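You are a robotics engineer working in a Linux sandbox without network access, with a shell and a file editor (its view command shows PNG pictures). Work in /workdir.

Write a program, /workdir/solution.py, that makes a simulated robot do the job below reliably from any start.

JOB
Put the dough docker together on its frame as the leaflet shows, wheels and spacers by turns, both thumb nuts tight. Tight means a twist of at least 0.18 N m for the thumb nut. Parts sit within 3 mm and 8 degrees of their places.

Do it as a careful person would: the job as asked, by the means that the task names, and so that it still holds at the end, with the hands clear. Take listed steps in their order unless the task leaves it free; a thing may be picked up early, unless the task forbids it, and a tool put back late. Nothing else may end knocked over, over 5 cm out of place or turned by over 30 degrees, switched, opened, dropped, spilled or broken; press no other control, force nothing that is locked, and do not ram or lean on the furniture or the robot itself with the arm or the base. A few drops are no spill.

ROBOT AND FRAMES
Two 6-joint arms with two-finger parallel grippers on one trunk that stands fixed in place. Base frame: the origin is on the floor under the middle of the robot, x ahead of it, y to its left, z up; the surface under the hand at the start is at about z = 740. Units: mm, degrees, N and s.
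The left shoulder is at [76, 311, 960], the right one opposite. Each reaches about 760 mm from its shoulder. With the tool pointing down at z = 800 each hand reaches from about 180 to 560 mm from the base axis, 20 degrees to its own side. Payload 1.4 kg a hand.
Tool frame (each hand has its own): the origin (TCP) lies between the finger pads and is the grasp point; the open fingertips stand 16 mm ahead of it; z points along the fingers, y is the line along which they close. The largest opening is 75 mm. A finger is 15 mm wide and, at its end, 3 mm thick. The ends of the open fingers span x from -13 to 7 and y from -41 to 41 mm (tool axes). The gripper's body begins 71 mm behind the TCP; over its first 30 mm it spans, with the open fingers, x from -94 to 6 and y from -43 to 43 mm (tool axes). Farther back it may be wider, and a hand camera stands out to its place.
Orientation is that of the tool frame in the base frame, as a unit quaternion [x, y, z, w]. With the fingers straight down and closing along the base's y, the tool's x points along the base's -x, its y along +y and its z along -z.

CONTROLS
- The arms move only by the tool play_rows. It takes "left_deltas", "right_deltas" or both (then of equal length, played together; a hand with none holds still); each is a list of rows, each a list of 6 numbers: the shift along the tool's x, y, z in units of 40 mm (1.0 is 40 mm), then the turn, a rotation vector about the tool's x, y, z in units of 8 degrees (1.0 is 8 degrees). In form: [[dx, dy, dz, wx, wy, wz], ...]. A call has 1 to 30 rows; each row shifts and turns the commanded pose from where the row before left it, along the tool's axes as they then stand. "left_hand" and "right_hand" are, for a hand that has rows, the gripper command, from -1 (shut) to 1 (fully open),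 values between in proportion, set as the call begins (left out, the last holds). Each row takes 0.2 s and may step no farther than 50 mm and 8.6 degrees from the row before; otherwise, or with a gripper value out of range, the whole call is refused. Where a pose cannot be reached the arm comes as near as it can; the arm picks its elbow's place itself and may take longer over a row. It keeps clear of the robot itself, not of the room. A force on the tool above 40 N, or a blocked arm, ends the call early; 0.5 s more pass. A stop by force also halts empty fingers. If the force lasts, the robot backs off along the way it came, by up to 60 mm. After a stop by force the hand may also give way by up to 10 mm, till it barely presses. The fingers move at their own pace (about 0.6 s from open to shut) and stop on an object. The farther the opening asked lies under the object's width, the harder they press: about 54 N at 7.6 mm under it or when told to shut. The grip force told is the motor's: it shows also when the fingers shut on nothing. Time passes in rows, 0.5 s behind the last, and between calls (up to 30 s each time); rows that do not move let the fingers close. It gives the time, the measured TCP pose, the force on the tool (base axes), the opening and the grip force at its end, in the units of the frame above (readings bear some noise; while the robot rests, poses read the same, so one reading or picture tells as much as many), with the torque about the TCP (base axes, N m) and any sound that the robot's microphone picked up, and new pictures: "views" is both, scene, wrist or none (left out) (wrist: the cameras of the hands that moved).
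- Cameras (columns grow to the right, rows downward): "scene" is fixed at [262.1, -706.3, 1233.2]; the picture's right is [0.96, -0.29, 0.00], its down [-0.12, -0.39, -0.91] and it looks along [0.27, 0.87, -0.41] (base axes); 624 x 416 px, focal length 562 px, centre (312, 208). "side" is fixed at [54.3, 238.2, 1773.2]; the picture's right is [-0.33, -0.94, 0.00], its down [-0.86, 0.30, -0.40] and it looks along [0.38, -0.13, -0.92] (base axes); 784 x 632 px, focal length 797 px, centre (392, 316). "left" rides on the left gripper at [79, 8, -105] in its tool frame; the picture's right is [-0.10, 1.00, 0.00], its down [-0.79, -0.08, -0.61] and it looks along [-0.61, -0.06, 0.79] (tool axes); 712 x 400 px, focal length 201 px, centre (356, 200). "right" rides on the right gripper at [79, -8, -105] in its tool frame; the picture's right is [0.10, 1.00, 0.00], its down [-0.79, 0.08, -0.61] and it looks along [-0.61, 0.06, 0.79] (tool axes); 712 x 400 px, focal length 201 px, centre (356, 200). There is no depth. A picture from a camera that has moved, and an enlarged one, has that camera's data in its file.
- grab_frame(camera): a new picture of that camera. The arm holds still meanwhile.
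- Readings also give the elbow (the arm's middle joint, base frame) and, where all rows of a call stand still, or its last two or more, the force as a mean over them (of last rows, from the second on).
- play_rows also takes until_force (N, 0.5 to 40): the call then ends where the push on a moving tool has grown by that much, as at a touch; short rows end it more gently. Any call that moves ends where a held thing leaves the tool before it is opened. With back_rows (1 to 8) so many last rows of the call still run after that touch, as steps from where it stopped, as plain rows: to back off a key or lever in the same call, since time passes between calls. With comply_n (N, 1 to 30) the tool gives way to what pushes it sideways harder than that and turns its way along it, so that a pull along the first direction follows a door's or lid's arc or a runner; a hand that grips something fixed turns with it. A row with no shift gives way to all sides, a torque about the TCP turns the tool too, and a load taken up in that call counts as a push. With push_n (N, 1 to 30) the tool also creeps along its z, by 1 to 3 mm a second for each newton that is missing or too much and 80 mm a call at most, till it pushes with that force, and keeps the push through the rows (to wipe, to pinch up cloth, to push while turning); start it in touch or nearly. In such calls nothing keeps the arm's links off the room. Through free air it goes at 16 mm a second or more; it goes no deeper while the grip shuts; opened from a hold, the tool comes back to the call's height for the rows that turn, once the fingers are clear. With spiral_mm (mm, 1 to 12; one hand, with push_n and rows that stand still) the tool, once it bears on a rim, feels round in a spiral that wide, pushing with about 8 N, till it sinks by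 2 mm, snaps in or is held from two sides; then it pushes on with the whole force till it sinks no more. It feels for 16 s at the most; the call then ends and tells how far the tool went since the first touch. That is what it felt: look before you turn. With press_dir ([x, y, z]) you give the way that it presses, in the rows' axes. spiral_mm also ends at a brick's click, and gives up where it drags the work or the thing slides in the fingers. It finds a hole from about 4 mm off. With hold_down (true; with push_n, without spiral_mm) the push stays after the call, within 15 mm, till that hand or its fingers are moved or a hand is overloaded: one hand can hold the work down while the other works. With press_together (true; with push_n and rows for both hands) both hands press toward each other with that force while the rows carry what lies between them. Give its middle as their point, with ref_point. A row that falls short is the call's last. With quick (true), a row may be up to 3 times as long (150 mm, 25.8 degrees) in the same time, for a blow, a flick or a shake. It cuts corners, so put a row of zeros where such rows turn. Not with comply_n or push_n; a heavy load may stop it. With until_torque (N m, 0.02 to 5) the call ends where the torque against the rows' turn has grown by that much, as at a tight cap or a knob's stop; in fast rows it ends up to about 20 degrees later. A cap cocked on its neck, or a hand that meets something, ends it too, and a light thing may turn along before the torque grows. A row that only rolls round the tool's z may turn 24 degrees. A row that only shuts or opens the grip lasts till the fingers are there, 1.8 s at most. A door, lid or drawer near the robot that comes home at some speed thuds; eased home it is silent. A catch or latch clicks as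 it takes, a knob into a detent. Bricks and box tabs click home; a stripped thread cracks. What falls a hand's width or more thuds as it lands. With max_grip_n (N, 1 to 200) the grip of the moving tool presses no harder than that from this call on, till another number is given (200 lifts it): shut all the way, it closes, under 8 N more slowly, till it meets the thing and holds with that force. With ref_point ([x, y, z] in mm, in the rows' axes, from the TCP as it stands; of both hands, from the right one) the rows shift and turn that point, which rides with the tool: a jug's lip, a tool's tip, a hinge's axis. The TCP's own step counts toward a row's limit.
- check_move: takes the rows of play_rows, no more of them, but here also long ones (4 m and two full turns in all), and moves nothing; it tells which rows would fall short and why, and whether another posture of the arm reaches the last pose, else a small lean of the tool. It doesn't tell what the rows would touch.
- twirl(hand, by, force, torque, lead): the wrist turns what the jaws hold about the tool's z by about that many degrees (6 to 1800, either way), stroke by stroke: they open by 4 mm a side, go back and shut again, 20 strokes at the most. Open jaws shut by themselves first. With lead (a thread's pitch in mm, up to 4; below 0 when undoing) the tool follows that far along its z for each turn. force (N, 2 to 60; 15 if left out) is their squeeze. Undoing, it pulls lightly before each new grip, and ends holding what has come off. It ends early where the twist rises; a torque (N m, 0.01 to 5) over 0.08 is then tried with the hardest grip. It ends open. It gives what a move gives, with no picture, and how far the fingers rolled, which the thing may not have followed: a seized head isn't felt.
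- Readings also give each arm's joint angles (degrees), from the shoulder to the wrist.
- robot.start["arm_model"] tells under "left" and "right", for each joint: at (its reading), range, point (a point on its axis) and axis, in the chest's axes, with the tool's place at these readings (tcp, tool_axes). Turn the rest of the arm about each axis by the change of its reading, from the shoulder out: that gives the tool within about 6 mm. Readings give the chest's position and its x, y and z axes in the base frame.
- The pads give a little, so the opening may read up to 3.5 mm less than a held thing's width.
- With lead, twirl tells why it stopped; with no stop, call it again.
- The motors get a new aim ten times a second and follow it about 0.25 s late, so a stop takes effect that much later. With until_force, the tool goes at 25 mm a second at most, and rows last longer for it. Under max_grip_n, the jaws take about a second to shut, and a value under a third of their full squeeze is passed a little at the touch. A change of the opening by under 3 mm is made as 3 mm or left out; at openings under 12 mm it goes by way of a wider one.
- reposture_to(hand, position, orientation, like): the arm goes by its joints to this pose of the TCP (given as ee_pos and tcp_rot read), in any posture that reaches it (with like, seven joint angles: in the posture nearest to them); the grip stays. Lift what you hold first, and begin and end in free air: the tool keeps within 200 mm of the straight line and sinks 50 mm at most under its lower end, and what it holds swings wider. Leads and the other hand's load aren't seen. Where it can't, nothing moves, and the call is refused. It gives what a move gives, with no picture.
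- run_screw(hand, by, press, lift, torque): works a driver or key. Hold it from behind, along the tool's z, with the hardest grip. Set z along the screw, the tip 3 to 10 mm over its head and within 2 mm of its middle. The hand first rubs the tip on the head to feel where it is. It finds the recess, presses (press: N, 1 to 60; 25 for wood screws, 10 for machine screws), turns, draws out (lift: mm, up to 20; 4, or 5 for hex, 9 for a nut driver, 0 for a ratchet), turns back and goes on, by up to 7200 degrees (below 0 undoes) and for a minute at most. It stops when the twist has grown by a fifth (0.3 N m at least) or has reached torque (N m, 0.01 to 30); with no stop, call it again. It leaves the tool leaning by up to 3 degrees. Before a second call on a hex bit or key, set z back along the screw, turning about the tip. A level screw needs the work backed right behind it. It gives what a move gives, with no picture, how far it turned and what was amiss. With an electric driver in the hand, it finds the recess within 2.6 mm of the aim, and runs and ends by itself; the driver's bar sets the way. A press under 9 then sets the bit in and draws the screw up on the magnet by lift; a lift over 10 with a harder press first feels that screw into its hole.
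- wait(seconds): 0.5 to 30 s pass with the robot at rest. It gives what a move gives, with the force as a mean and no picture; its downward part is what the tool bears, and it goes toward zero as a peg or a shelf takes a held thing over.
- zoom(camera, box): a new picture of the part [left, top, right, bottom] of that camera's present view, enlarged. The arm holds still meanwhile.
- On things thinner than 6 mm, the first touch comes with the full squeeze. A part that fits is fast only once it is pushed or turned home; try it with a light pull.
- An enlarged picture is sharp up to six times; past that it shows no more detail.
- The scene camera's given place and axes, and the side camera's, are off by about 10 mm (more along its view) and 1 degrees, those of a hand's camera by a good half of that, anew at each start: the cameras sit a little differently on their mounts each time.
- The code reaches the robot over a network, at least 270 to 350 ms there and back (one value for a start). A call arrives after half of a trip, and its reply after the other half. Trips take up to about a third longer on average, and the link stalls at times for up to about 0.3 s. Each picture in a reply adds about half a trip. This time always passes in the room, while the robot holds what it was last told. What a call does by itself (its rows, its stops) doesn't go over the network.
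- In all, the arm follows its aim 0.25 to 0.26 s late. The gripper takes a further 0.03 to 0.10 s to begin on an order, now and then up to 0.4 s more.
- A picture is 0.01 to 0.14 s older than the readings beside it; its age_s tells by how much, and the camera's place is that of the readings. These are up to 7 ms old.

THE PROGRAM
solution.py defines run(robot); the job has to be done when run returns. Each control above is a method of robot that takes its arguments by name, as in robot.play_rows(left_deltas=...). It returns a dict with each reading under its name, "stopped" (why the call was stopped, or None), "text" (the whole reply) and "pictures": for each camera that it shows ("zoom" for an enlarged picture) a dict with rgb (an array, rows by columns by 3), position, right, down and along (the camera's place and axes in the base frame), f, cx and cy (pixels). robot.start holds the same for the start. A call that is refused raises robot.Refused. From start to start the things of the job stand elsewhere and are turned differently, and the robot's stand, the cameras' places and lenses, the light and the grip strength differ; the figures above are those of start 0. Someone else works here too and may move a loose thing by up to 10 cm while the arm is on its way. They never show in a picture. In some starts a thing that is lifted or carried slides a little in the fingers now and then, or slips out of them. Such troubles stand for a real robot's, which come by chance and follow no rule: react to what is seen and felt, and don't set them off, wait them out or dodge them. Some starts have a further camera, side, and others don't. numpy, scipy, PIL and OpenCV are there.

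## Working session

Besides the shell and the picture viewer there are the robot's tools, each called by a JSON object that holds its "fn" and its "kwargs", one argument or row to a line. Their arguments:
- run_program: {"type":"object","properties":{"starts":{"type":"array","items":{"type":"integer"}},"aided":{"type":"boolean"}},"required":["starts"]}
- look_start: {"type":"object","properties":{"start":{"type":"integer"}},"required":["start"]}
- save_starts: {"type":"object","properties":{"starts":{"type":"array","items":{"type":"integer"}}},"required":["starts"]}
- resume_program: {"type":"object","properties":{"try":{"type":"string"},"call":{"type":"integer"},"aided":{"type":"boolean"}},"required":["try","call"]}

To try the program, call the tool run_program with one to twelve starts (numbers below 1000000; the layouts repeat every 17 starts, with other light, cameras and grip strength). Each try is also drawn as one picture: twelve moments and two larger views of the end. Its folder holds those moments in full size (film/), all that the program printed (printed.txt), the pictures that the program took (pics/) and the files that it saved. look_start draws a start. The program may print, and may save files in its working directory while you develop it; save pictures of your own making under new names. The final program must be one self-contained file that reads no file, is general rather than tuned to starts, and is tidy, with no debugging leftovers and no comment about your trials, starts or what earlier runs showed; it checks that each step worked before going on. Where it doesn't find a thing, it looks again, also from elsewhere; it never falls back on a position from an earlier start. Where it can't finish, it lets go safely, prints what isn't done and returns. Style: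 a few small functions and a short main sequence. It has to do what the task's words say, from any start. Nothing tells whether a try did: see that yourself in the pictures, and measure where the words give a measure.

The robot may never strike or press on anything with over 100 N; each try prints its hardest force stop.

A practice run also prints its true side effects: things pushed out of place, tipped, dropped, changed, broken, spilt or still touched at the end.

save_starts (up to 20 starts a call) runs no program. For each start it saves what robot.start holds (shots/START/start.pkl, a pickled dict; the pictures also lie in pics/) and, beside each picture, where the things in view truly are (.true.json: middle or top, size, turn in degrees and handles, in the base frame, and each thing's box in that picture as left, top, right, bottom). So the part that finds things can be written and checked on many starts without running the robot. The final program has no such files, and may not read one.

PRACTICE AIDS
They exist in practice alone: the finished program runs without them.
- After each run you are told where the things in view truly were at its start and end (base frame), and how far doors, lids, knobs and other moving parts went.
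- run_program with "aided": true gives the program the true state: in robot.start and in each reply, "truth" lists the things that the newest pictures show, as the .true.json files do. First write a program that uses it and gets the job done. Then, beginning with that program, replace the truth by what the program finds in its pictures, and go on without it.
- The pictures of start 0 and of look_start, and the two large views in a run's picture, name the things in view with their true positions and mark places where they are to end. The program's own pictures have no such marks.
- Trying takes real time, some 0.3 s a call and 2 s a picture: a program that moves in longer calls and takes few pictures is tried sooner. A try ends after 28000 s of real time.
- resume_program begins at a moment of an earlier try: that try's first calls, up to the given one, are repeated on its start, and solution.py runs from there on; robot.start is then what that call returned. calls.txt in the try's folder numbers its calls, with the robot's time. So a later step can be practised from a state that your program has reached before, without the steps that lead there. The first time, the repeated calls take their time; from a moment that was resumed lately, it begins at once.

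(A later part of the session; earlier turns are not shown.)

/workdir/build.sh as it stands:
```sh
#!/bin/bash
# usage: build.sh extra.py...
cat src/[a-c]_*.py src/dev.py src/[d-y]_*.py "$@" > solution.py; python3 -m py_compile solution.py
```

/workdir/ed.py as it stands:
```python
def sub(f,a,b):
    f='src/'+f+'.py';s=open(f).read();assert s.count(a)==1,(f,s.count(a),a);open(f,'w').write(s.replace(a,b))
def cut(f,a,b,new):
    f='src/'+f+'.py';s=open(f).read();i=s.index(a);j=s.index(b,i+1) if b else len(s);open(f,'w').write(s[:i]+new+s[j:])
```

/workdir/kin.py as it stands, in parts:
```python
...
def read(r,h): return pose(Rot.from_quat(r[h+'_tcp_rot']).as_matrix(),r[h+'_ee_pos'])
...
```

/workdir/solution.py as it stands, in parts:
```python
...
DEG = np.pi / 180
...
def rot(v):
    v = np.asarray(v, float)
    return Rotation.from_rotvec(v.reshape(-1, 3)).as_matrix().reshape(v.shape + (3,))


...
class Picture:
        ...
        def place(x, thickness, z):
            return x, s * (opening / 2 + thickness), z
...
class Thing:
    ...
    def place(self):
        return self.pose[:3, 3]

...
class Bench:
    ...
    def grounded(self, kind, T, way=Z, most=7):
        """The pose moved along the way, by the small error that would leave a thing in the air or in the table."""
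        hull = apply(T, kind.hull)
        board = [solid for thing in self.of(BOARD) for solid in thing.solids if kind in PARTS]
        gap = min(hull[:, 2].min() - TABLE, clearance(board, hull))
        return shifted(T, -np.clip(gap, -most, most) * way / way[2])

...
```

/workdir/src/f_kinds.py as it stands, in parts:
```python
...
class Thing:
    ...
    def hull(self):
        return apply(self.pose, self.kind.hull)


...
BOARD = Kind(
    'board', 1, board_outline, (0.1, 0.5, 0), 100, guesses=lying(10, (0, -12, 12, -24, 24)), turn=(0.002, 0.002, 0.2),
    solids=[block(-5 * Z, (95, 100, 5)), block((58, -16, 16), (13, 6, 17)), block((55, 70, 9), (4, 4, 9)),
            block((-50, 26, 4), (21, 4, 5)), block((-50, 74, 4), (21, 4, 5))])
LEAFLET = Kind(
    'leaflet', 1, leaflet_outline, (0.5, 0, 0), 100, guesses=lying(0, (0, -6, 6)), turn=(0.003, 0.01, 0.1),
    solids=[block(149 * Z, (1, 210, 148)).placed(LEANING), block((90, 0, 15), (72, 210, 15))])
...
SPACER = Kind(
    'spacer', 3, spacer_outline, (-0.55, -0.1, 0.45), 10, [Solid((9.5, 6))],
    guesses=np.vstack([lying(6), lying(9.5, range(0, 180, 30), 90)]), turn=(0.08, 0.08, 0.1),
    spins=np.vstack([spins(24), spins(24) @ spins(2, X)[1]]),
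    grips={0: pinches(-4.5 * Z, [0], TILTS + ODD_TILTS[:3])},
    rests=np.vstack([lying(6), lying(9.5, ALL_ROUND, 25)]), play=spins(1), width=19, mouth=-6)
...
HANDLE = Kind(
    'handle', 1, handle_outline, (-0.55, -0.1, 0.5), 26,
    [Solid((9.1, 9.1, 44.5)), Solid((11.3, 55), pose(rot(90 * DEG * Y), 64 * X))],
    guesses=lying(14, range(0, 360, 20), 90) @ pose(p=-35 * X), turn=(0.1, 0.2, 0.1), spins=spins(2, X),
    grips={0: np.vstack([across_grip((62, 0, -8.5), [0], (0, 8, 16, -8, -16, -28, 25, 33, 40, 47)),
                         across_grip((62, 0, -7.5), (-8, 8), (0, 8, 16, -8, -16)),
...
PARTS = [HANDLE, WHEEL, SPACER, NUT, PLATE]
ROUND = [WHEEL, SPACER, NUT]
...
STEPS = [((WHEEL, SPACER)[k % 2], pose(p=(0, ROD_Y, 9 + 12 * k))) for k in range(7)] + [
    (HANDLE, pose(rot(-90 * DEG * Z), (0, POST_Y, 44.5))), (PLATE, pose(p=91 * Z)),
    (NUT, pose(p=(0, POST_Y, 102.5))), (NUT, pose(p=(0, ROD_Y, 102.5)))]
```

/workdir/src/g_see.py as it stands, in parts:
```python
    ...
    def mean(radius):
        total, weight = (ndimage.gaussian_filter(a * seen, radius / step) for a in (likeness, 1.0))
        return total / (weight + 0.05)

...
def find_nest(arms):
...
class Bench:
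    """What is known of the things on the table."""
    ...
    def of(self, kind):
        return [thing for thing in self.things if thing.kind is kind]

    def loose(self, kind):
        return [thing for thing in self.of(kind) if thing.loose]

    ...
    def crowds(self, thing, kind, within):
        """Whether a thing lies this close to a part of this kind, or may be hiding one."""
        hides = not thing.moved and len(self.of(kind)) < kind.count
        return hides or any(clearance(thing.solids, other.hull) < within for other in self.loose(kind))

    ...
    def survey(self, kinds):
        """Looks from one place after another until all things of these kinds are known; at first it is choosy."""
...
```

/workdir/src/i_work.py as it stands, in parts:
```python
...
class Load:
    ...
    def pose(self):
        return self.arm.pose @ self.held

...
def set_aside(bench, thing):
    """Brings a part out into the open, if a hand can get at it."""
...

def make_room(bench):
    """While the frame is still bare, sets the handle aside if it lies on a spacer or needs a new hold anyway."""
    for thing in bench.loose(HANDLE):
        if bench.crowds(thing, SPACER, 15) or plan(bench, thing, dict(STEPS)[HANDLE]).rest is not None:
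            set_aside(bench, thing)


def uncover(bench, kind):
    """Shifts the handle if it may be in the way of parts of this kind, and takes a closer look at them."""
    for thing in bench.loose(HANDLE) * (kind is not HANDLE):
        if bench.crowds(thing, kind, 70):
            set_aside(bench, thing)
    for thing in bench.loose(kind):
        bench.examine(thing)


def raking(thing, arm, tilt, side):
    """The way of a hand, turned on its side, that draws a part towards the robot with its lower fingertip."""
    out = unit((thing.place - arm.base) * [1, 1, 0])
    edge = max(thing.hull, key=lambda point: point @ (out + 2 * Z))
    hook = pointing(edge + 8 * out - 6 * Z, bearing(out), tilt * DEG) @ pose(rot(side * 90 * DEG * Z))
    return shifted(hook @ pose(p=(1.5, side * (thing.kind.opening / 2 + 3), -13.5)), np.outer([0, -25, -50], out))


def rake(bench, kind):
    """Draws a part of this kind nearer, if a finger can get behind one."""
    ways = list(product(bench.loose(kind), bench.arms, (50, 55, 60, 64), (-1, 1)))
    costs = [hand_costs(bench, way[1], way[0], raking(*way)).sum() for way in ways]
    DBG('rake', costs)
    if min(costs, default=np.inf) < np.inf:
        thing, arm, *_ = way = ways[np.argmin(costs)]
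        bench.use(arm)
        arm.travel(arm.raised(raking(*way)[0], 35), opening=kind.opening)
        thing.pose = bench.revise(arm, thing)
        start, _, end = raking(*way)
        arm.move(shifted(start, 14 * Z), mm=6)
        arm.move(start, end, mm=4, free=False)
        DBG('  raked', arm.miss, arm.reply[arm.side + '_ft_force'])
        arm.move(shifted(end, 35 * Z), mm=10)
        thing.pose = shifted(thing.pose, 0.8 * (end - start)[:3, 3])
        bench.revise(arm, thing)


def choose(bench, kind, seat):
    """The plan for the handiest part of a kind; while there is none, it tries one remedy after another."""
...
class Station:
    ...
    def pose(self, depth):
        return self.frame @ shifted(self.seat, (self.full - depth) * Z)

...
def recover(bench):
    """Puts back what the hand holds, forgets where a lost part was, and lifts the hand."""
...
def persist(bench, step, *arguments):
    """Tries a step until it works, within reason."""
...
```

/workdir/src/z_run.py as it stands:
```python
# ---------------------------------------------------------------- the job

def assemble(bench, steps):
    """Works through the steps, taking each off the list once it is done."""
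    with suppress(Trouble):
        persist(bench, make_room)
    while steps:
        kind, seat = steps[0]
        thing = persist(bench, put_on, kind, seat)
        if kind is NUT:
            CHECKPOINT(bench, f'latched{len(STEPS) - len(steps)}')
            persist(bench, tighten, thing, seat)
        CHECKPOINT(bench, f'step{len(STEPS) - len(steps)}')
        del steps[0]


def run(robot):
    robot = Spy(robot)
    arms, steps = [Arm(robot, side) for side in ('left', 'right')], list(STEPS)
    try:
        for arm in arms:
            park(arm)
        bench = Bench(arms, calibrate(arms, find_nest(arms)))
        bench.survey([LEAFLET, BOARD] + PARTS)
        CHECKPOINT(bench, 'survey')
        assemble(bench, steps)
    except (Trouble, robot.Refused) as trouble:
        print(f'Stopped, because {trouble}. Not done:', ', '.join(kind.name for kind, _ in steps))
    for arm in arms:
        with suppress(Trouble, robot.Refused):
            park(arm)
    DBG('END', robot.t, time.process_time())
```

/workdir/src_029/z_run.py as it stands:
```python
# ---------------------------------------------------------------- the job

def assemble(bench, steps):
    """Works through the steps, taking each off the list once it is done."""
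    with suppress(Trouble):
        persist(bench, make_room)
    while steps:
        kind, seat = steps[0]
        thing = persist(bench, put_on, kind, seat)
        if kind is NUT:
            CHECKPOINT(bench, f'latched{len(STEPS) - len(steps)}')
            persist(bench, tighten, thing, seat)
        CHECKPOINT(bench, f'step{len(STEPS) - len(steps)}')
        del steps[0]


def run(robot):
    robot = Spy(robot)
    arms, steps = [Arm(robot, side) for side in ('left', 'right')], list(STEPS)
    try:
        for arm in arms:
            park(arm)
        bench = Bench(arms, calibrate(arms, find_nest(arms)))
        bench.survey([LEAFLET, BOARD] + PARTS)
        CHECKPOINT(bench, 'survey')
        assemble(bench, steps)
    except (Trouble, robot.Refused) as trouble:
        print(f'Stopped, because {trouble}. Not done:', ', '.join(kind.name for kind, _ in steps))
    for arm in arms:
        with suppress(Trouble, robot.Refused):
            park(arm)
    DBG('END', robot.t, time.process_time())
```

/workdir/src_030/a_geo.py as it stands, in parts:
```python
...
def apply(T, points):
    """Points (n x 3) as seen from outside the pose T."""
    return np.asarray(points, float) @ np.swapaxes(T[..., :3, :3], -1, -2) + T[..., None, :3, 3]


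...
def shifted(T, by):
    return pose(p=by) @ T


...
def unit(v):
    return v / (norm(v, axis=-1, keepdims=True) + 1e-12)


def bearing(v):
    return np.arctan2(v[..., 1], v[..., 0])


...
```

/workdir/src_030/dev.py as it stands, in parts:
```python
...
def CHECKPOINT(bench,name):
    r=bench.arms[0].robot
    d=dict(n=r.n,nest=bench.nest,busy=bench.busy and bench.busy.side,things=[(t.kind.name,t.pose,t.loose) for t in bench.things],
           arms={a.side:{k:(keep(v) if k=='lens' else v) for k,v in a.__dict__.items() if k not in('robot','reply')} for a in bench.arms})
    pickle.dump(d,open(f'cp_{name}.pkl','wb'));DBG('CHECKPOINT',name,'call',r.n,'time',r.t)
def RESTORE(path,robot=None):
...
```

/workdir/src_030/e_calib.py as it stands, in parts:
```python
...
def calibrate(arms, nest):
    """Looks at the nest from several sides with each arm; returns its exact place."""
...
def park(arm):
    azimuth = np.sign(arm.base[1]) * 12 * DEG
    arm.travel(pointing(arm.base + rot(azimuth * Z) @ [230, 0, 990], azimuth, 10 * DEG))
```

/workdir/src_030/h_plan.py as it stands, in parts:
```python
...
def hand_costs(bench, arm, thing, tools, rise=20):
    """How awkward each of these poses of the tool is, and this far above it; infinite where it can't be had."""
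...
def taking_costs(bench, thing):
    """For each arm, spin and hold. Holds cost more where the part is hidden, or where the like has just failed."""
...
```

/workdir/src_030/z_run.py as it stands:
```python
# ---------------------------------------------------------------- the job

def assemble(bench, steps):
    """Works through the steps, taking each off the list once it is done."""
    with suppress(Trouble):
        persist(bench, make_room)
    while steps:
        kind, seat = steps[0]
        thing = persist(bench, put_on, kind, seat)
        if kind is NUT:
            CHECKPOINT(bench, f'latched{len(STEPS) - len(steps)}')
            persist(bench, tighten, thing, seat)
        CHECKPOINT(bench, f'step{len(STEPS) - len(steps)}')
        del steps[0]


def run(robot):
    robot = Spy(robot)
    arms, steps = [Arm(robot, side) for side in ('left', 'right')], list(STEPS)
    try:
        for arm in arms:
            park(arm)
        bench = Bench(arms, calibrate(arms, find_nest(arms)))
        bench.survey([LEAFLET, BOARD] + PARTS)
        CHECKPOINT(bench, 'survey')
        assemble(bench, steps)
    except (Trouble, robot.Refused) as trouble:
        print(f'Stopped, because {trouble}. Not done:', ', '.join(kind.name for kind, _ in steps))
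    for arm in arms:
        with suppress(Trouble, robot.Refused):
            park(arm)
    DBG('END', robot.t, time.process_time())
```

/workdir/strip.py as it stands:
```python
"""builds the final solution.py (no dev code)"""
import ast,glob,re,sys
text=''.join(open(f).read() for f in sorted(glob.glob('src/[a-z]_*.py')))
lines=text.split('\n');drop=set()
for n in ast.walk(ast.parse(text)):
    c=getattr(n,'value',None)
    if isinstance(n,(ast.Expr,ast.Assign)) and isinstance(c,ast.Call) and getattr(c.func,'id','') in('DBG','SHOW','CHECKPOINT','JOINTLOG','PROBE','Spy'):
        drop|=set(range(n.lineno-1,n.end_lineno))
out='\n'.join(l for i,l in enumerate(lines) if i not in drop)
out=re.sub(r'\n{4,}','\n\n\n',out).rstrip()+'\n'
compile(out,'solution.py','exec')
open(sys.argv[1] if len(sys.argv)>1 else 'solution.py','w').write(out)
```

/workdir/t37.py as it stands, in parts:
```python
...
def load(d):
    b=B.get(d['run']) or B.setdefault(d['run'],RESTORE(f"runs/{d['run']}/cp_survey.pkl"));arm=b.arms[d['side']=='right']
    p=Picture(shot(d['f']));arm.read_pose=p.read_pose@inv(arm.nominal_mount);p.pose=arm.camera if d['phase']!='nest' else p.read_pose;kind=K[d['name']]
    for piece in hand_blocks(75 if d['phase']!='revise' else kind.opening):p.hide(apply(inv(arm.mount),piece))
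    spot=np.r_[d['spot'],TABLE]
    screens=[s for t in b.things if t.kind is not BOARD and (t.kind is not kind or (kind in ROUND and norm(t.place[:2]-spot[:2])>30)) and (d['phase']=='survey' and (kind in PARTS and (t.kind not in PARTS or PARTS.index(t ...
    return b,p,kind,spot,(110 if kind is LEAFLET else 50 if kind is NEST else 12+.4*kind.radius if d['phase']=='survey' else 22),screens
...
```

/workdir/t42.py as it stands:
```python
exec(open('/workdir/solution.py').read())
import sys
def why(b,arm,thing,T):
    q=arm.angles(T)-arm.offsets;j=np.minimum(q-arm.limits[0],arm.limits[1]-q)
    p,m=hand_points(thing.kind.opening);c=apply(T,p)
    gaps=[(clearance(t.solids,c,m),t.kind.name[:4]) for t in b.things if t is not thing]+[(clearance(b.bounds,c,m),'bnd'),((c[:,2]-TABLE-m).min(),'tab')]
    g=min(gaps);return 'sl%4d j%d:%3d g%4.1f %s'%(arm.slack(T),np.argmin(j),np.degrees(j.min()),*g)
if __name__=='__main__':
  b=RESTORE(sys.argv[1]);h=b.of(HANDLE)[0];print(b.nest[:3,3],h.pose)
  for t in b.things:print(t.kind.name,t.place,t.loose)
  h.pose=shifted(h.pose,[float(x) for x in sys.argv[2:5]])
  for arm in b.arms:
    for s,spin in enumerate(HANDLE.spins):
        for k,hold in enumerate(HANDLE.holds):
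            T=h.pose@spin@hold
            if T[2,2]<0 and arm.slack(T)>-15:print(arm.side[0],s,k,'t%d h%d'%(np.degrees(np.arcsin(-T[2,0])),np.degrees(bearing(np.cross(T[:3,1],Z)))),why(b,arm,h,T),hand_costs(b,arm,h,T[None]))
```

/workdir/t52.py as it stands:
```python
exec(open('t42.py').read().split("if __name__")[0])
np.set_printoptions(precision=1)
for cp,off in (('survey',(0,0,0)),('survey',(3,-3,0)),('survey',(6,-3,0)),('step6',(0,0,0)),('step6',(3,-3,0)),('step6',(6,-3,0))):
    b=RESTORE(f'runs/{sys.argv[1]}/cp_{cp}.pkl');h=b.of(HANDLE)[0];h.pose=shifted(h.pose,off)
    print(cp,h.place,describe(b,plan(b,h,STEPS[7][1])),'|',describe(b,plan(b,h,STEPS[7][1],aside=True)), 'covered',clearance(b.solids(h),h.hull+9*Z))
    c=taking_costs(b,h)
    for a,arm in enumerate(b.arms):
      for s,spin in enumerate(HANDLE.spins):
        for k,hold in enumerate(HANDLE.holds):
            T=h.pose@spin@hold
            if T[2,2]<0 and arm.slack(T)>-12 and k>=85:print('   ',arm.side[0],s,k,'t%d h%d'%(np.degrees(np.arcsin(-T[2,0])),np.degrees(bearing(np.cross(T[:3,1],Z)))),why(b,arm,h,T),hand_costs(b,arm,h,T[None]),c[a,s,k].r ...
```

```bash
cd /workdir && python3 - <<'E'
from ed import *
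sub('i_work','''def raking(thing, arm, tilt, side):
    """The way of a hand, turned on its side, that draws a part towards the robot with its lower fingertip."""
    out = unit((thing.place - arm.base) * [1, 1, 0])
    edge = max(thing.hull, key=lambda point: point @ (out + 2 * Z))
''','''def raking(thing, arm, where, tilt, side):
    """The way of a hand, turned on its side, that draws a part towards the robot with its lower fingertip.

    The finger hooks in where this share of the part lies to its right.
    """
    out = unit((thing.place - arm.base) * [1, 1, 0])
    across = thing.hull @ np.cross(Z, out)
    edge = max(thing.hull[abs(across - np.quantile(across, where)) < 6], key=lambda point: point @ (out + 2 * Z))
''')
sub('i_work','''    ways = list(product(bench.loose(kind), bench.arms, (50, 55, 60, 64), (-1, 1)))''',
'''    places = (0.5,) if kind in ROUND else (0.15, 0.5, 0.85)
    ways = list(product(bench.loose(kind), bench.arms, places, (50, 55, 60, 64), (-1, 1)))''')
E
./build.sh src/z_run.py; cat > t55.py <<'E'
exec(open('t42.py').read().split("if __name__")[0])
def DBG(*a):pass
import glob
kind={k.name[:2]:k for k in PARTS}[sys.argv[1]]
for g in glob.glob(f'/tmp/mc_{sys.argv[1]}_*.pkl'):
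  for f,T,c in pickle.load(open(g,'rb')):
    if c<np.inf:continue
    b=RESTORE(f);t=b.of(kind)[0];t.pose=T;out=[]
    for k in range(3):
        ways=list(product([t],b.arms,(0.5,) if kind in ROUND else(.15,.5,.85),(50,55,60,64),(-1,1)));costs=[hand_costs(b,w[1],w[0],raking(*w)).sum() for w in ways]
        w=ways[np.argmin(costs)];out.append('rake %.1f %s %s'%(min(costs),w[1].side[0],w[2:]))
        if min(costs)==np.inf:break
        s,_,e=raking(*w);t.pose=shifted(t.pose,0.7*(e-s)[:3,3]);c=taking_costs(b,t).min();out.append('take %.1f'%c)
        if c<np.inf:break
    print(f[5:16],apply(T,kind.hull).mean(0).round(),'yaw %d'%np.degrees(bearing(T[:3,0])),*out)
E
python3 t55.py ha; (python3 t54.py sp 1 300 > o1.txt & python3 t54.py th 1 300 > o2.txt; wait); tail -n1 o1.txt o2.txt; python3 t55.py sp; python3 t55.py th
```

```text
031_start72 [735. 244. 751.] yaw -19 rake 1.7 l (0.85, 50, -1) take inf rake 2.1 l (0.85, 50, -1) take 1.4
031_start72 [719. 272. 751.] yaw 63 rake 1.7 l (0.5, 50, -1) take 1.3
031_start78 [696. 380. 751.] yaw 132 rake 1.5 l (0.15, 60, -1) take 3.3
030_start60 [736. 384. 751.] yaw 52 rake 1.9 l (0.5, 64, -1) take 2.3
030_start60 [725. 279. 751.] yaw 82 rake 1.9 l (0.85, 55, -1) take 1.3
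031_start72 [727. 399. 751.] yaw -82 rake 1.9 l (0.15, 50, -1) take 1.8
031_start77 [726. 348. 751.] yaw 75 rake 1.7 l (0.5, 50, -1) take 1.3
030_start53 [681. 374. 751.] yaw -95 rake 4.1 l (0.15, 50, -1) take inf rake inf l (0.15, 50, -1)
030_start60 [698. 419. 751.] yaw 21 rake 1.5 l (0.15, 50, -1) take 1.6
031_start72 [750. 314. 751.] yaw -103 rake 2.2 l (0.15, 50, -1) take 1.1
031_start79 [731. 319. 751.] yaw -27 rake 1.6 l (0.85, 55, -1) take 3.3
030_start51 [697. 438. 751.] yaw 127 rake 1.7 l (0.15, 55, -1) take 5.0
031_start72 [708. 229. 751.] yaw 20 rake 1.5 l (0.15, 50, 1) take 2.5
==> o1.txt <==
inf 11 of 300

==> o2.txt <==
inf 12 of 300
031_start79 [755. 280. 746.] yaw 129 rake 2.6 l (0.5, 64, -1) take 2.0
031_start72 [749. 393. 746.] yaw -127 rake inf l (0.5, 50, -1)
031_start77 [712.  37. 746.] yaw 95 rake inf l (0.5, 50, -1)
031_start75 [676. -29. 746.] yaw -103 rake inf l (0.5, 50, -1)
031_start75 [676. -18. 746.] yaw 53 rake 7.5 r (0.5, 50, 1) take 5.5
031_start79 [760. 419. 746.] yaw -119 rake inf l (0.5, 50, -1)
030_start55 [ 745. -125.  746.] yaw 173 rake 3.8 r (0.5, 60, -1) take 2.0
031_start78 [684.  53. 746.] yaw -150 rake 3.7 l (0.5, 50, 1) take 1.7
030_start57 [708. -10. 746.] yaw 171 rake 6.3 r (0.5, 60, 1) take inf rake 2.5 r (0.5, 55, 1) take 1.6
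030_start55 [ 755. -119.  746.] yaw 49 rake 6.2 r (0.5, 64, -1) take 4.7
030_start55 [745. 305. 746.] yaw -155 rake 3.3 l (0.5, 50, 1) take 1.5
031_start79 [755. 280. 746.] yaw 129 rake 2.2 l (0.5, 64, -1) take 1.8
030_start57 [567. -32. 746.] yaw 137 rake inf l (0.5, 50, -1)
031_start72 [749. 393. 746.] yaw -127 rake inf l (0.5, 50, -1)
031_start77 [712.  37. 746.] yaw 95 rake inf l (0.5, 50, -1)
031_start75 [676. -29. 746.] yaw -103 rake 2.6 r (0.5, 50, 1) take 2.5
030_start60 [615. -21. 746.] yaw -26 rake inf l (0.5, 50, -1)
031_start75 [676. -18. 746.] yaw 53 rake 2.2 r (0.5, 55, 1) take 1.8
031_start79 [760. 419. 746.] yaw -119 rake inf l (0.5, 50, -1)
030_start55 [ 745. -125.  746.] yaw 173 rake 3.6 r (0.5, 60, -1) take 1.9
031_start78 [684.  53. 746.] yaw -150 rake 2.9 l (0.5, 50, 1) take 1.5
030_start55 [ 755. -119.  746.] yaw 49 rake 7.7 r (0.5, 64, -1) take 4.5
030_start55 [745. 305. 746.] yaw -155 rake 2.6 l (0.5, 55, 1) take 1.3
```

```bash
cd /workdir && python3 - <<'E'
from ed import *
cut('i_work','def make_room(bench):','def uncover','''def make_room(bench):
    """While the frame is still bare, sets the handle aside if it lies on a spacer or needs a new hold anyway."""
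    way = choose(bench, HANDLE, dict(STEPS)[HANDLE])
    if way.rest is not None or bench.crowds(way.thing, SPACER, 15):
        set_aside(bench, way.thing)


''')
sub('z_run','''    with suppress(Trouble):
        persist(bench, make_room)
''','''    persist(bench, Bench.survey, [LEAFLET, BOARD] + PARTS)
    CHECKPOINT(bench, 'survey')
    with suppress(Trouble):
        persist(bench, make_room)
    persist(bench, Bench.survey, [HANDLE])
''')
sub('z_run','''        bench = Bench(arms, calibrate(arms, find_nest(arms)))
        bench.survey([LEAFLET, BOARD] + PARTS)
        CHECKPOINT(bench, 'survey')
        assemble(bench, steps)
''','''        assemble(Bench(arms, calibrate(arms, find_nest(arms))), steps)
''')
E
cat src/z_run.py; grep CHECKPOINT runs/031_start71/log.txt | head -2; cat > exp17.py <<'E'
def run(robot):
    b=RESTORE('/workdir/runs/031_start71/cp_survey.pkl',robot);h=b.of(HANDLE)[0]
    for k in range(2):
        print('before',h.place,np.degrees(bearing(h.pose[:3,0])))
        try:rake(b,HANDLE)
        except Trouble as x:print('trouble',x);recover(b);b.survey([HANDLE])
        h=b.of(HANDLE)[0]
    print('after',h.place,np.degrees(bearing(h.pose[:3,0])))
    park(b.busy)
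E
./build.sh exp17.py
```

```text
# ---------------------------------------------------------------- the job

def assemble(bench, steps):
    """Works through the steps, taking each off the list once it is done."""
    persist(bench, Bench.survey, [LEAFLET, BOARD] + PARTS)
    CHECKPOINT(bench, 'survey')
    with suppress(Trouble):
        persist(bench, make_room)
    persist(bench, Bench.survey, [HANDLE])
    while steps:
        kind, seat = steps[0]
        thing = persist(bench, put_on, kind, seat)
        if kind is NUT:
            CHECKPOINT(bench, f'latched{len(STEPS) - len(steps)}')
            persist(bench, tighten, thing, seat)
        CHECKPOINT(bench, f'step{len(STEPS) - len(steps)}')
        del steps[0]


def run(robot):
    robot = Spy(robot)
    arms, steps = [Arm(robot, side) for side in ('left', 'right')], list(STEPS)
    try:
        for arm in arms:
            park(arm)
        assemble(Bench(arms, calibrate(arms, find_nest(arms))), steps)
    except (Trouble, robot.Refused) as trouble:
        print(f'Stopped, because {trouble}. Not done:', ', '.join(kind.name for kind, _ in steps))
    for arm in arms:
        with suppress(Trouble, robot.Refused):
            park(arm)
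    DBG('END', robot.t, time.process_time())
CHECKPOINT survey call 64 time 75.40
CHECKPOINT step0 call 111 time 182.30
```

{"fn": "resume_program", "kwargs": {
  "try": "031_start71",
  "call": 64
}}

```text
start 71: the program ran to its end; ended at 129 s after 24 calls; force stops 0; side effects: none; picture: runs/032_start71/film.png
truly, at the start (base frame, mm): spiked wheel middle [412.0, -171.0, 746.0], turned 179.0 degrees; spacer ring middle [419.0, 15.0, 746.0], turned 146.0 degrees; spiked wheel middle [535.0, -211.0, 746.0], turned 5.0 degrees; spacer ring middle [615.0, -183.0, 746.0], turned 146.0 degrees; spiked wheel middle [330.0, -166.0, 746.0], turned 169.0 degrees; spacer ring middle [638.0, -228.0, 746.0], turned -132.0 degrees; spiked wheel middle [596.0, -295.0, 746.0], turned -73.0 degrees; docker handle middle [638.0, 100.0, 751.0], turned 65.0 degrees; side plate middle [501.0, 283.0, 761.0], turned -99.0 degrees; thumb nut middle [365.0, 242.0, 747.0], turned -34.0 degrees; thumb nut middle [520.0, 204.0, 757.0], turned 159.0 degrees; dough docker frame middle [507.0, -60.0, 810.0], turned -90.0 degrees; mozzarella slice middle [460.0, -398.0, 754.0], turned -30.0 degrees; parts board middle [543.0, 226.0, 762.0], turned -99.0 degrees; black olive middle [526.0, -398.0, 757.0], turned 7.0 degrees; mozzarella slice middle [457.0, -462.0, 754.0], turned 30.0 degrees
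truly, at the end (base frame, mm): spiked wheel middle [412.0, -171.0, 746.0], turned 179.0 degrees; spacer ring middle [419.0, 15.0, 746.0], turned 146.0 degrees; spiked wheel middle [535.0, -211.0, 746.0], turned 5.0 degrees; spacer ring middle [615.0, -183.0, 746.0], turned 146.0 degrees; spiked wheel middle [330.0, -166.0, 746.0], turned 169.0 degrees; spacer ring middle [638.0, -228.0, 746.0], turned -132.0 degrees; spiked wheel middle [596.0, -295.0, 746.0], turned -73.0 degrees; docker handle middle [632.0, 105.0, 751.0], turned 31.0 degrees; side plate middle [501.0, 283.0, 761.0], turned -99.0 degrees; thumb nut middle [365.0, 242.0, 747.0], turned -34.0 degrees; thumb nut middle [520.0, 204.0, 757.0], turned 159.0 degrees; mozzarella slice middle [460.0, -398.0, 754.0], turned -30.0 degrees; mozzarella slice middle [457.0, -462.0, 754.0], turned 30.0 degrees; black olive middle [526.0, -398.0, 757.0], turned 7.0 degrees; mushroom cap middle [523.0, -462.0, 756.0], turned 67.0 degrees; parts board middle [543.0, 226.0, 762.0], turned -99.0 degrees
before [612.63  61.08 751.25] 66.18857676071872
before [598.28  74.88 751.86] -129.6933455294345
trouble a handle is no longer where it was
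after [580.73  87.23 752.67] 31.746936675080498
```

```bash
cd /workdir && cat > exp18.py <<'E'
def run(robot):
    b=RESTORE('/workdir/runs/031_start77/cp_survey.pkl',robot)
    persist(b,make_room)
    park(b.busy)
E
./build.sh exp18.py; python3 t52.py 031_start77 | grep -v '^   '; ./build.sh exp18.py
```

```text
survey [679.4 -41.4 751.5] ha@679,-41 l c15.5 t34 h-66 ->362,188 y-120 T89 | ha@679,-41 l c15.5 t34 h-66 ->362,188 y-120 T89 covered 13.84679852555626
survey [682.4 -44.4 751.5] ha@682,-44 l c16.0 t34 h-66 ->362,188 y-120 T89 | ha@682,-44 l c16.0 t34 h-66 ->362,188 y-120 T89 covered 11.426377708062027
survey [685.4 -44.4 751.5] ha@685,-44 l c16.5 t33 h-66 ->277,-49 y59 T89 | ha@685,-44 l c16.5 t33 h-66 ->277,-49 y59 T89 covered 8.839360836548671
step6 [683.2 -43.9 751.8] ha@683,-43 l c14.3 t33 h-64 ->357,-29 y59 T89 | ha@683,-43 l c14.3 t33 h-64 ->357,-29 y59 T89 covered 11.276026961461922
step6 [686.2 -46.9 751.8] ha@686,-46 l c14.6 t33 h-64 ->357,-29 y59 T89 | ha@686,-46 l c14.6 t33 h-64 ->357,-29 y59 T89 covered 8.85560614396769
step6 [689.2 -46.9 751.8] ha@689,-46 l c14.8 t32 h-64 ->357,-29 y59 T89 | ha@689,-46 l c14.8 t32 h-64 ->357,-29 y59 T89 covered 6.268589272454333
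```

{"fn": "resume_program", "kwargs": {
  "try": "031_start77",
  "call": 57
}}

```text
start 77: the program ran to its end; ended at 150 s after 20 calls; force stops 0; side effects: none; picture: runs/033_start77/film.png
truly, at the start (base frame, mm): spiked wheel middle [414.0, -96.0, 746.0], turned 27.0 degrees; spacer ring middle [765.0, 206.0, 746.0], turned -82.0 degrees; spiked wheel middle [536.0, -155.0, 746.0], turned 96.0 degrees; spacer ring middle [685.0, 111.0, 746.0], turned -82.0 degrees; spiked wheel middle [340.0, -190.0, 746.0], turned 133.0 degrees; spacer ring middle [589.0, 441.0, 746.0], turned 177.0 degrees; spiked wheel middle [551.0, -236.0, 746.0], turned -62.0 degrees; docker handle middle [689.0, 10.0, 751.0], turned 92.0 degrees; side plate middle [524.0, 307.0, 761.0], turned -87.0 degrees; thumb nut middle [475.0, 204.0, 753.0], turned -128.0 degrees; thumb nut middle [568.0, 224.0, 757.0], turned -113.0 degrees; dough docker frame middle [557.0, -10.0, 810.0], turned -90.0 degrees; mozzarella slice middle [510.0, -348.0, 754.0], turned -30.0 degrees; parts board middle [577.0, 260.0, 762.0], turned -87.0 degrees; black olive middle [576.0, -348.0, 757.0], turned 7.0 degrees; mozzarella slice middle [507.0, -412.0, 754.0], turned 30.0 degrees
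truly, at the end (base frame, mm): spiked wheel middle [414.0, -96.0, 746.0], turned 27.0 degrees; spacer ring middle [765.0, 206.0, 746.0], turned -82.0 degrees; spiked wheel middle [536.0, -155.0, 746.0], turned 96.0 degrees; spacer ring middle [685.0, 111.0, 746.0], turned -82.0 degrees; spiked wheel middle [340.0, -190.0, 746.0], turned 133.0 degrees; spacer ring middle [589.0, 441.0, 746.0], turned 177.0 degrees; spiked wheel middle [551.0, -236.0, 746.0], turned -62.0 degrees; docker handle middle [347.0, 142.0, 751.0], turned -120.0 degrees; side plate middle [524.0, 307.0, 761.0], turned -87.0 degrees; thumb nut middle [475.0, 204.0, 753.0], turned -128.0 degrees; thumb nut middle [568.0, 224.0, 757.0], turned -113.0 degrees; mozzarella slice middle [510.0, -348.0, 754.0], turned -30.0 degrees; mozzarella slice middle [507.0, -412.0, 754.0], turned 30.0 degrees; black olive middle [576.0, -348.0, 757.0], turned 7.0 degrees; mushroom cap middle [573.0, -412.0, 756.0], turned 67.0 degrees; parts board middle [577.0, 260.0, 762.0], turned -87.0 degrees
```

```bash
cd /workdir && cat runs/033_start77/log.txt | cut -c1-160; ./build.sh src/z_run.py; cat > t56.py <<'E'
# how marginal is each layout? plans with the things' estimates disturbed
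exec(open('solution.py').read())
import sys,glob
def DBG(*a):pass
rng=np.random.default_rng(0)
for f in sorted(glob.glob('runs/03[01]_*/cp_survey.pkl'))[int(sys.argv[1])::2]:
    b=RESTORE(f);out=[]
    for t in b.things:
        if t.loose:
            T=t.pose;c=[]
            for k in range(6):
                t.pose=b.grounded(t.kind,shifted(T,rng.normal(0,[4,4,0]))@pose(rot(rng.normal(0,1.5*DEG,3))));c.append(taking_costs(b,t).min())
            t.pose=T
            if max(c)>7:out.append('%s@%d,%d %s'%(t.kind.name[:2],*t.place[:2],np.round(c,0)))
    print(f[5:16],int(f[14:16])%17,*out,flush=True)
E
(python3 t56.py 0 > o1.txt & python3 t56.py 1 > o2.txt; wait); sort -k2 -n o1.txt o2.txt
```

```text
plan aside ha@679,-41 l c15.5 t34 h-66 ->362,188 y-120 T89 t 0
  identify handle [679.39 -41.41] 0.99 [683.73 -48.55 750.27]
  approach [ 4.34 -7.14 -1.21] 0.84 cost 3.22
  measure handle 0.76 [ 0.46 -0.47 -1.95] [ 1.05 -0.57  1.06]
  at hold [-1.34  0.4   1.47]
  width 21.60
  measure handle 0.90 [-3.55  0.3  -4.59] [1.86 0.86 0.31]
  measure handle 0.82 [-0.65 -0.71 -0.6 ] [-0.76 -0.1   0.46]
030_start51 0
031_start68 0
031_start69 1
030_start53 2
031_start70 2
031_start71 3
030_start55 4
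031_start72 4
030_start56 5
031_start73 5
030_start57 6 sp@565,3 [inf  1.  3.  5.  4.  2.]
031_start74 6 th@495,170 [ 2.  4. inf  4.  4. inf] si@471,268 [inf inf inf inf inf inf]
031_start75 7 ha@529,317 [ 1.  1.  1.  1.  1. inf]
031_start76 8
030_start60 9 sp@750,207 [inf inf inf inf inf inf]
031_start77 9 sp@751,207 [inf inf inf inf inf inf]
030_start61 10
031_start78 10
030_start62 11
031_start79 11
030_start63 12
030_start64 13 sp@634,33 [inf inf inf inf inf inf]
030_start65 14
030_start66 15
```

```bash
cd /workdir && rm -rf src_033 && cp -r src src_033 && python3 strip.py && python3 lint.py; wc solution.py; grep -nE "DBG|SHOW|CHECKPOINT|JOINTLOG|Spy|truth|open\(|pickle|print" solution.py; sed -n 1,110p solution.py; tail -32 solution.py
```

```text
unknown attrs ['Refused', 'play_rows', 'start', 'x']
unused defs ['run']
unused globals ['run']
long lines []
 1808 10851 83824 solution.py
1805:        print(f'Stopped, because {trouble}. Not done:', ', '.join(kind.name for kind, _ in steps))
"""Puts the dough docker together: wheels and spacers by turns, handle, side plate, two thumb nuts.

Everything is measured with the hand cameras. Outline models of the parts are fitted to the
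pictures, and views of the frame's wooden nest calibrate each arm's joint offsets.
Units are mm and radians; a pose is a 4 x 4 matrix, and most helpers also take stacks of them.
"""
from contextlib import suppress
from dataclasses import dataclass
from functools import cache
from itertools import product

import cv2
import numpy as np
from numpy.linalg import norm
from scipy import ndimage
from scipy.optimize import least_squares
from scipy.spatial.transform import Rotation

DEG = np.pi / 180
X, Y, Z = np.eye(3)
TABLE = 740.0
NEST_HEIGHT = 19.0
ROD_Y, POST_Y, STUD_TOP = 26.0, -26.0, 107.5    # in the nest's axes, from the middle of its top
THREAD, PITCH = 5.0, 1.25       # how far below a stud's tip its thread takes a nut, and the thread's pitch


class Trouble(Exception):
    """A step did not work; it may be tried again."""


# ---------------------------------------------------------------- poses

def rot(v):
    v = np.asarray(v, float)
    return Rotation.from_rotvec(v.reshape(-1, 3)).as_matrix().reshape(v.shape + (3,))


def rotvec(R):
    return Rotation.from_matrix(R.reshape(-1, 3, 3)).as_rotvec().reshape(R.shape[:-1])


def pose(R=np.eye(3), p=(0, 0, 0)):
    R, p = np.asarray(R, float), np.asarray(p, float)
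    T = np.zeros(np.broadcast_shapes(R.shape[:-2], p.shape[:-1]) + (4, 4))
    T[..., :3, :3], T[..., :3, 3], T[..., 3, 3] = R, p, 1
    return T


def inv(T):
    return np.linalg.inv(T)


def apply(T, points):
    """Points (n x 3) as seen from outside the pose T."""
    return np.asarray(points, float) @ np.swapaxes(T[..., :3, :3], -1, -2) + T[..., None, :3, 3]


def at(T, point):
    return T[..., :3, :3] @ np.asarray(point, float) + T[..., :3, 3]


def corners(T, half):
    return apply(T, (np.array(list(np.ndindex(2, 2, 2))) * 2 - 1) * np.asarray(half, float))


def skin(eight, step):
    """Points at most a step apart on the surface of a block with these eight corners."""
    points = np.reshape(eight, (2, 2, 2, 3))
    for axis in range(3):
        a, b = np.moveaxis(points, axis, 0)
        points = np.linspace(a, b, int(2 + norm(b - a, axis=-1).max() / step), axis=axis)
    outer = np.pad(np.zeros(np.array(points.shape[:3]) - 2, bool), 1, constant_values=True)
    return points[outer]


def spins(n, axis=Z):
    return pose(rot(np.outer(np.arange(n) * 2 * np.pi / n, axis)))


def shifted(T, by):
    return pose(p=by) @ T


def turned(T, v, about):
    R = rot(v)
    return pose(R, about - R @ about) @ T


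def twist(T):
    return np.concatenate([T[..., :3, 3], rotvec(T[..., :3, :3])], -1)


def untwist(x):
    return pose(rot(x[..., 3:]), x[..., :3])


def unit(v):
    return v / (norm(v, axis=-1, keepdims=True) + 1e-12)


def bearing(v):
    return np.arctan2(v[..., 1], v[..., 0])


def wrap(angle, period=2 * np.pi):
    return (angle + period / 2) % period - period / 2


def angle_about(axis, a, b):
    """The turn about an axis that takes direction a towards direction b."""
            work.find(work.full - 1, within=4)
            return arm.move(arm.raised(arm.goal, 35), mm=10)
    raise Trouble('the thumb nut would not go tight')


# ---------------------------------------------------------------- the job

def assemble(bench, steps):
    """Works through the steps, taking each off the list once it is done."""
    persist(bench, Bench.survey, [LEAFLET, BOARD] + PARTS)
    with suppress(Trouble):
        persist(bench, make_room)
    persist(bench, Bench.survey, [HANDLE])
    while steps:
        kind, seat = steps[0]
        thing = persist(bench, put_on, kind, seat)
        if kind is NUT:
            persist(bench, tighten, thing, seat)
        del steps[0]


def run(robot):
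    arms, steps = [Arm(robot, side) for side in ('left', 'right')], list(STEPS)
    try:
        for arm in arms:
            park(arm)
        assemble(Bench(arms, calibrate(arms, find_nest(arms))), steps)
    except (Trouble, robot.Refused) as trouble:
        print(f'Stopped, because {trouble}. Not done:', ', '.join(kind.name for kind, _ in steps))
    for arm in arms:
        with suppress(Trouble, robot.Refused):
            park(arm)
```

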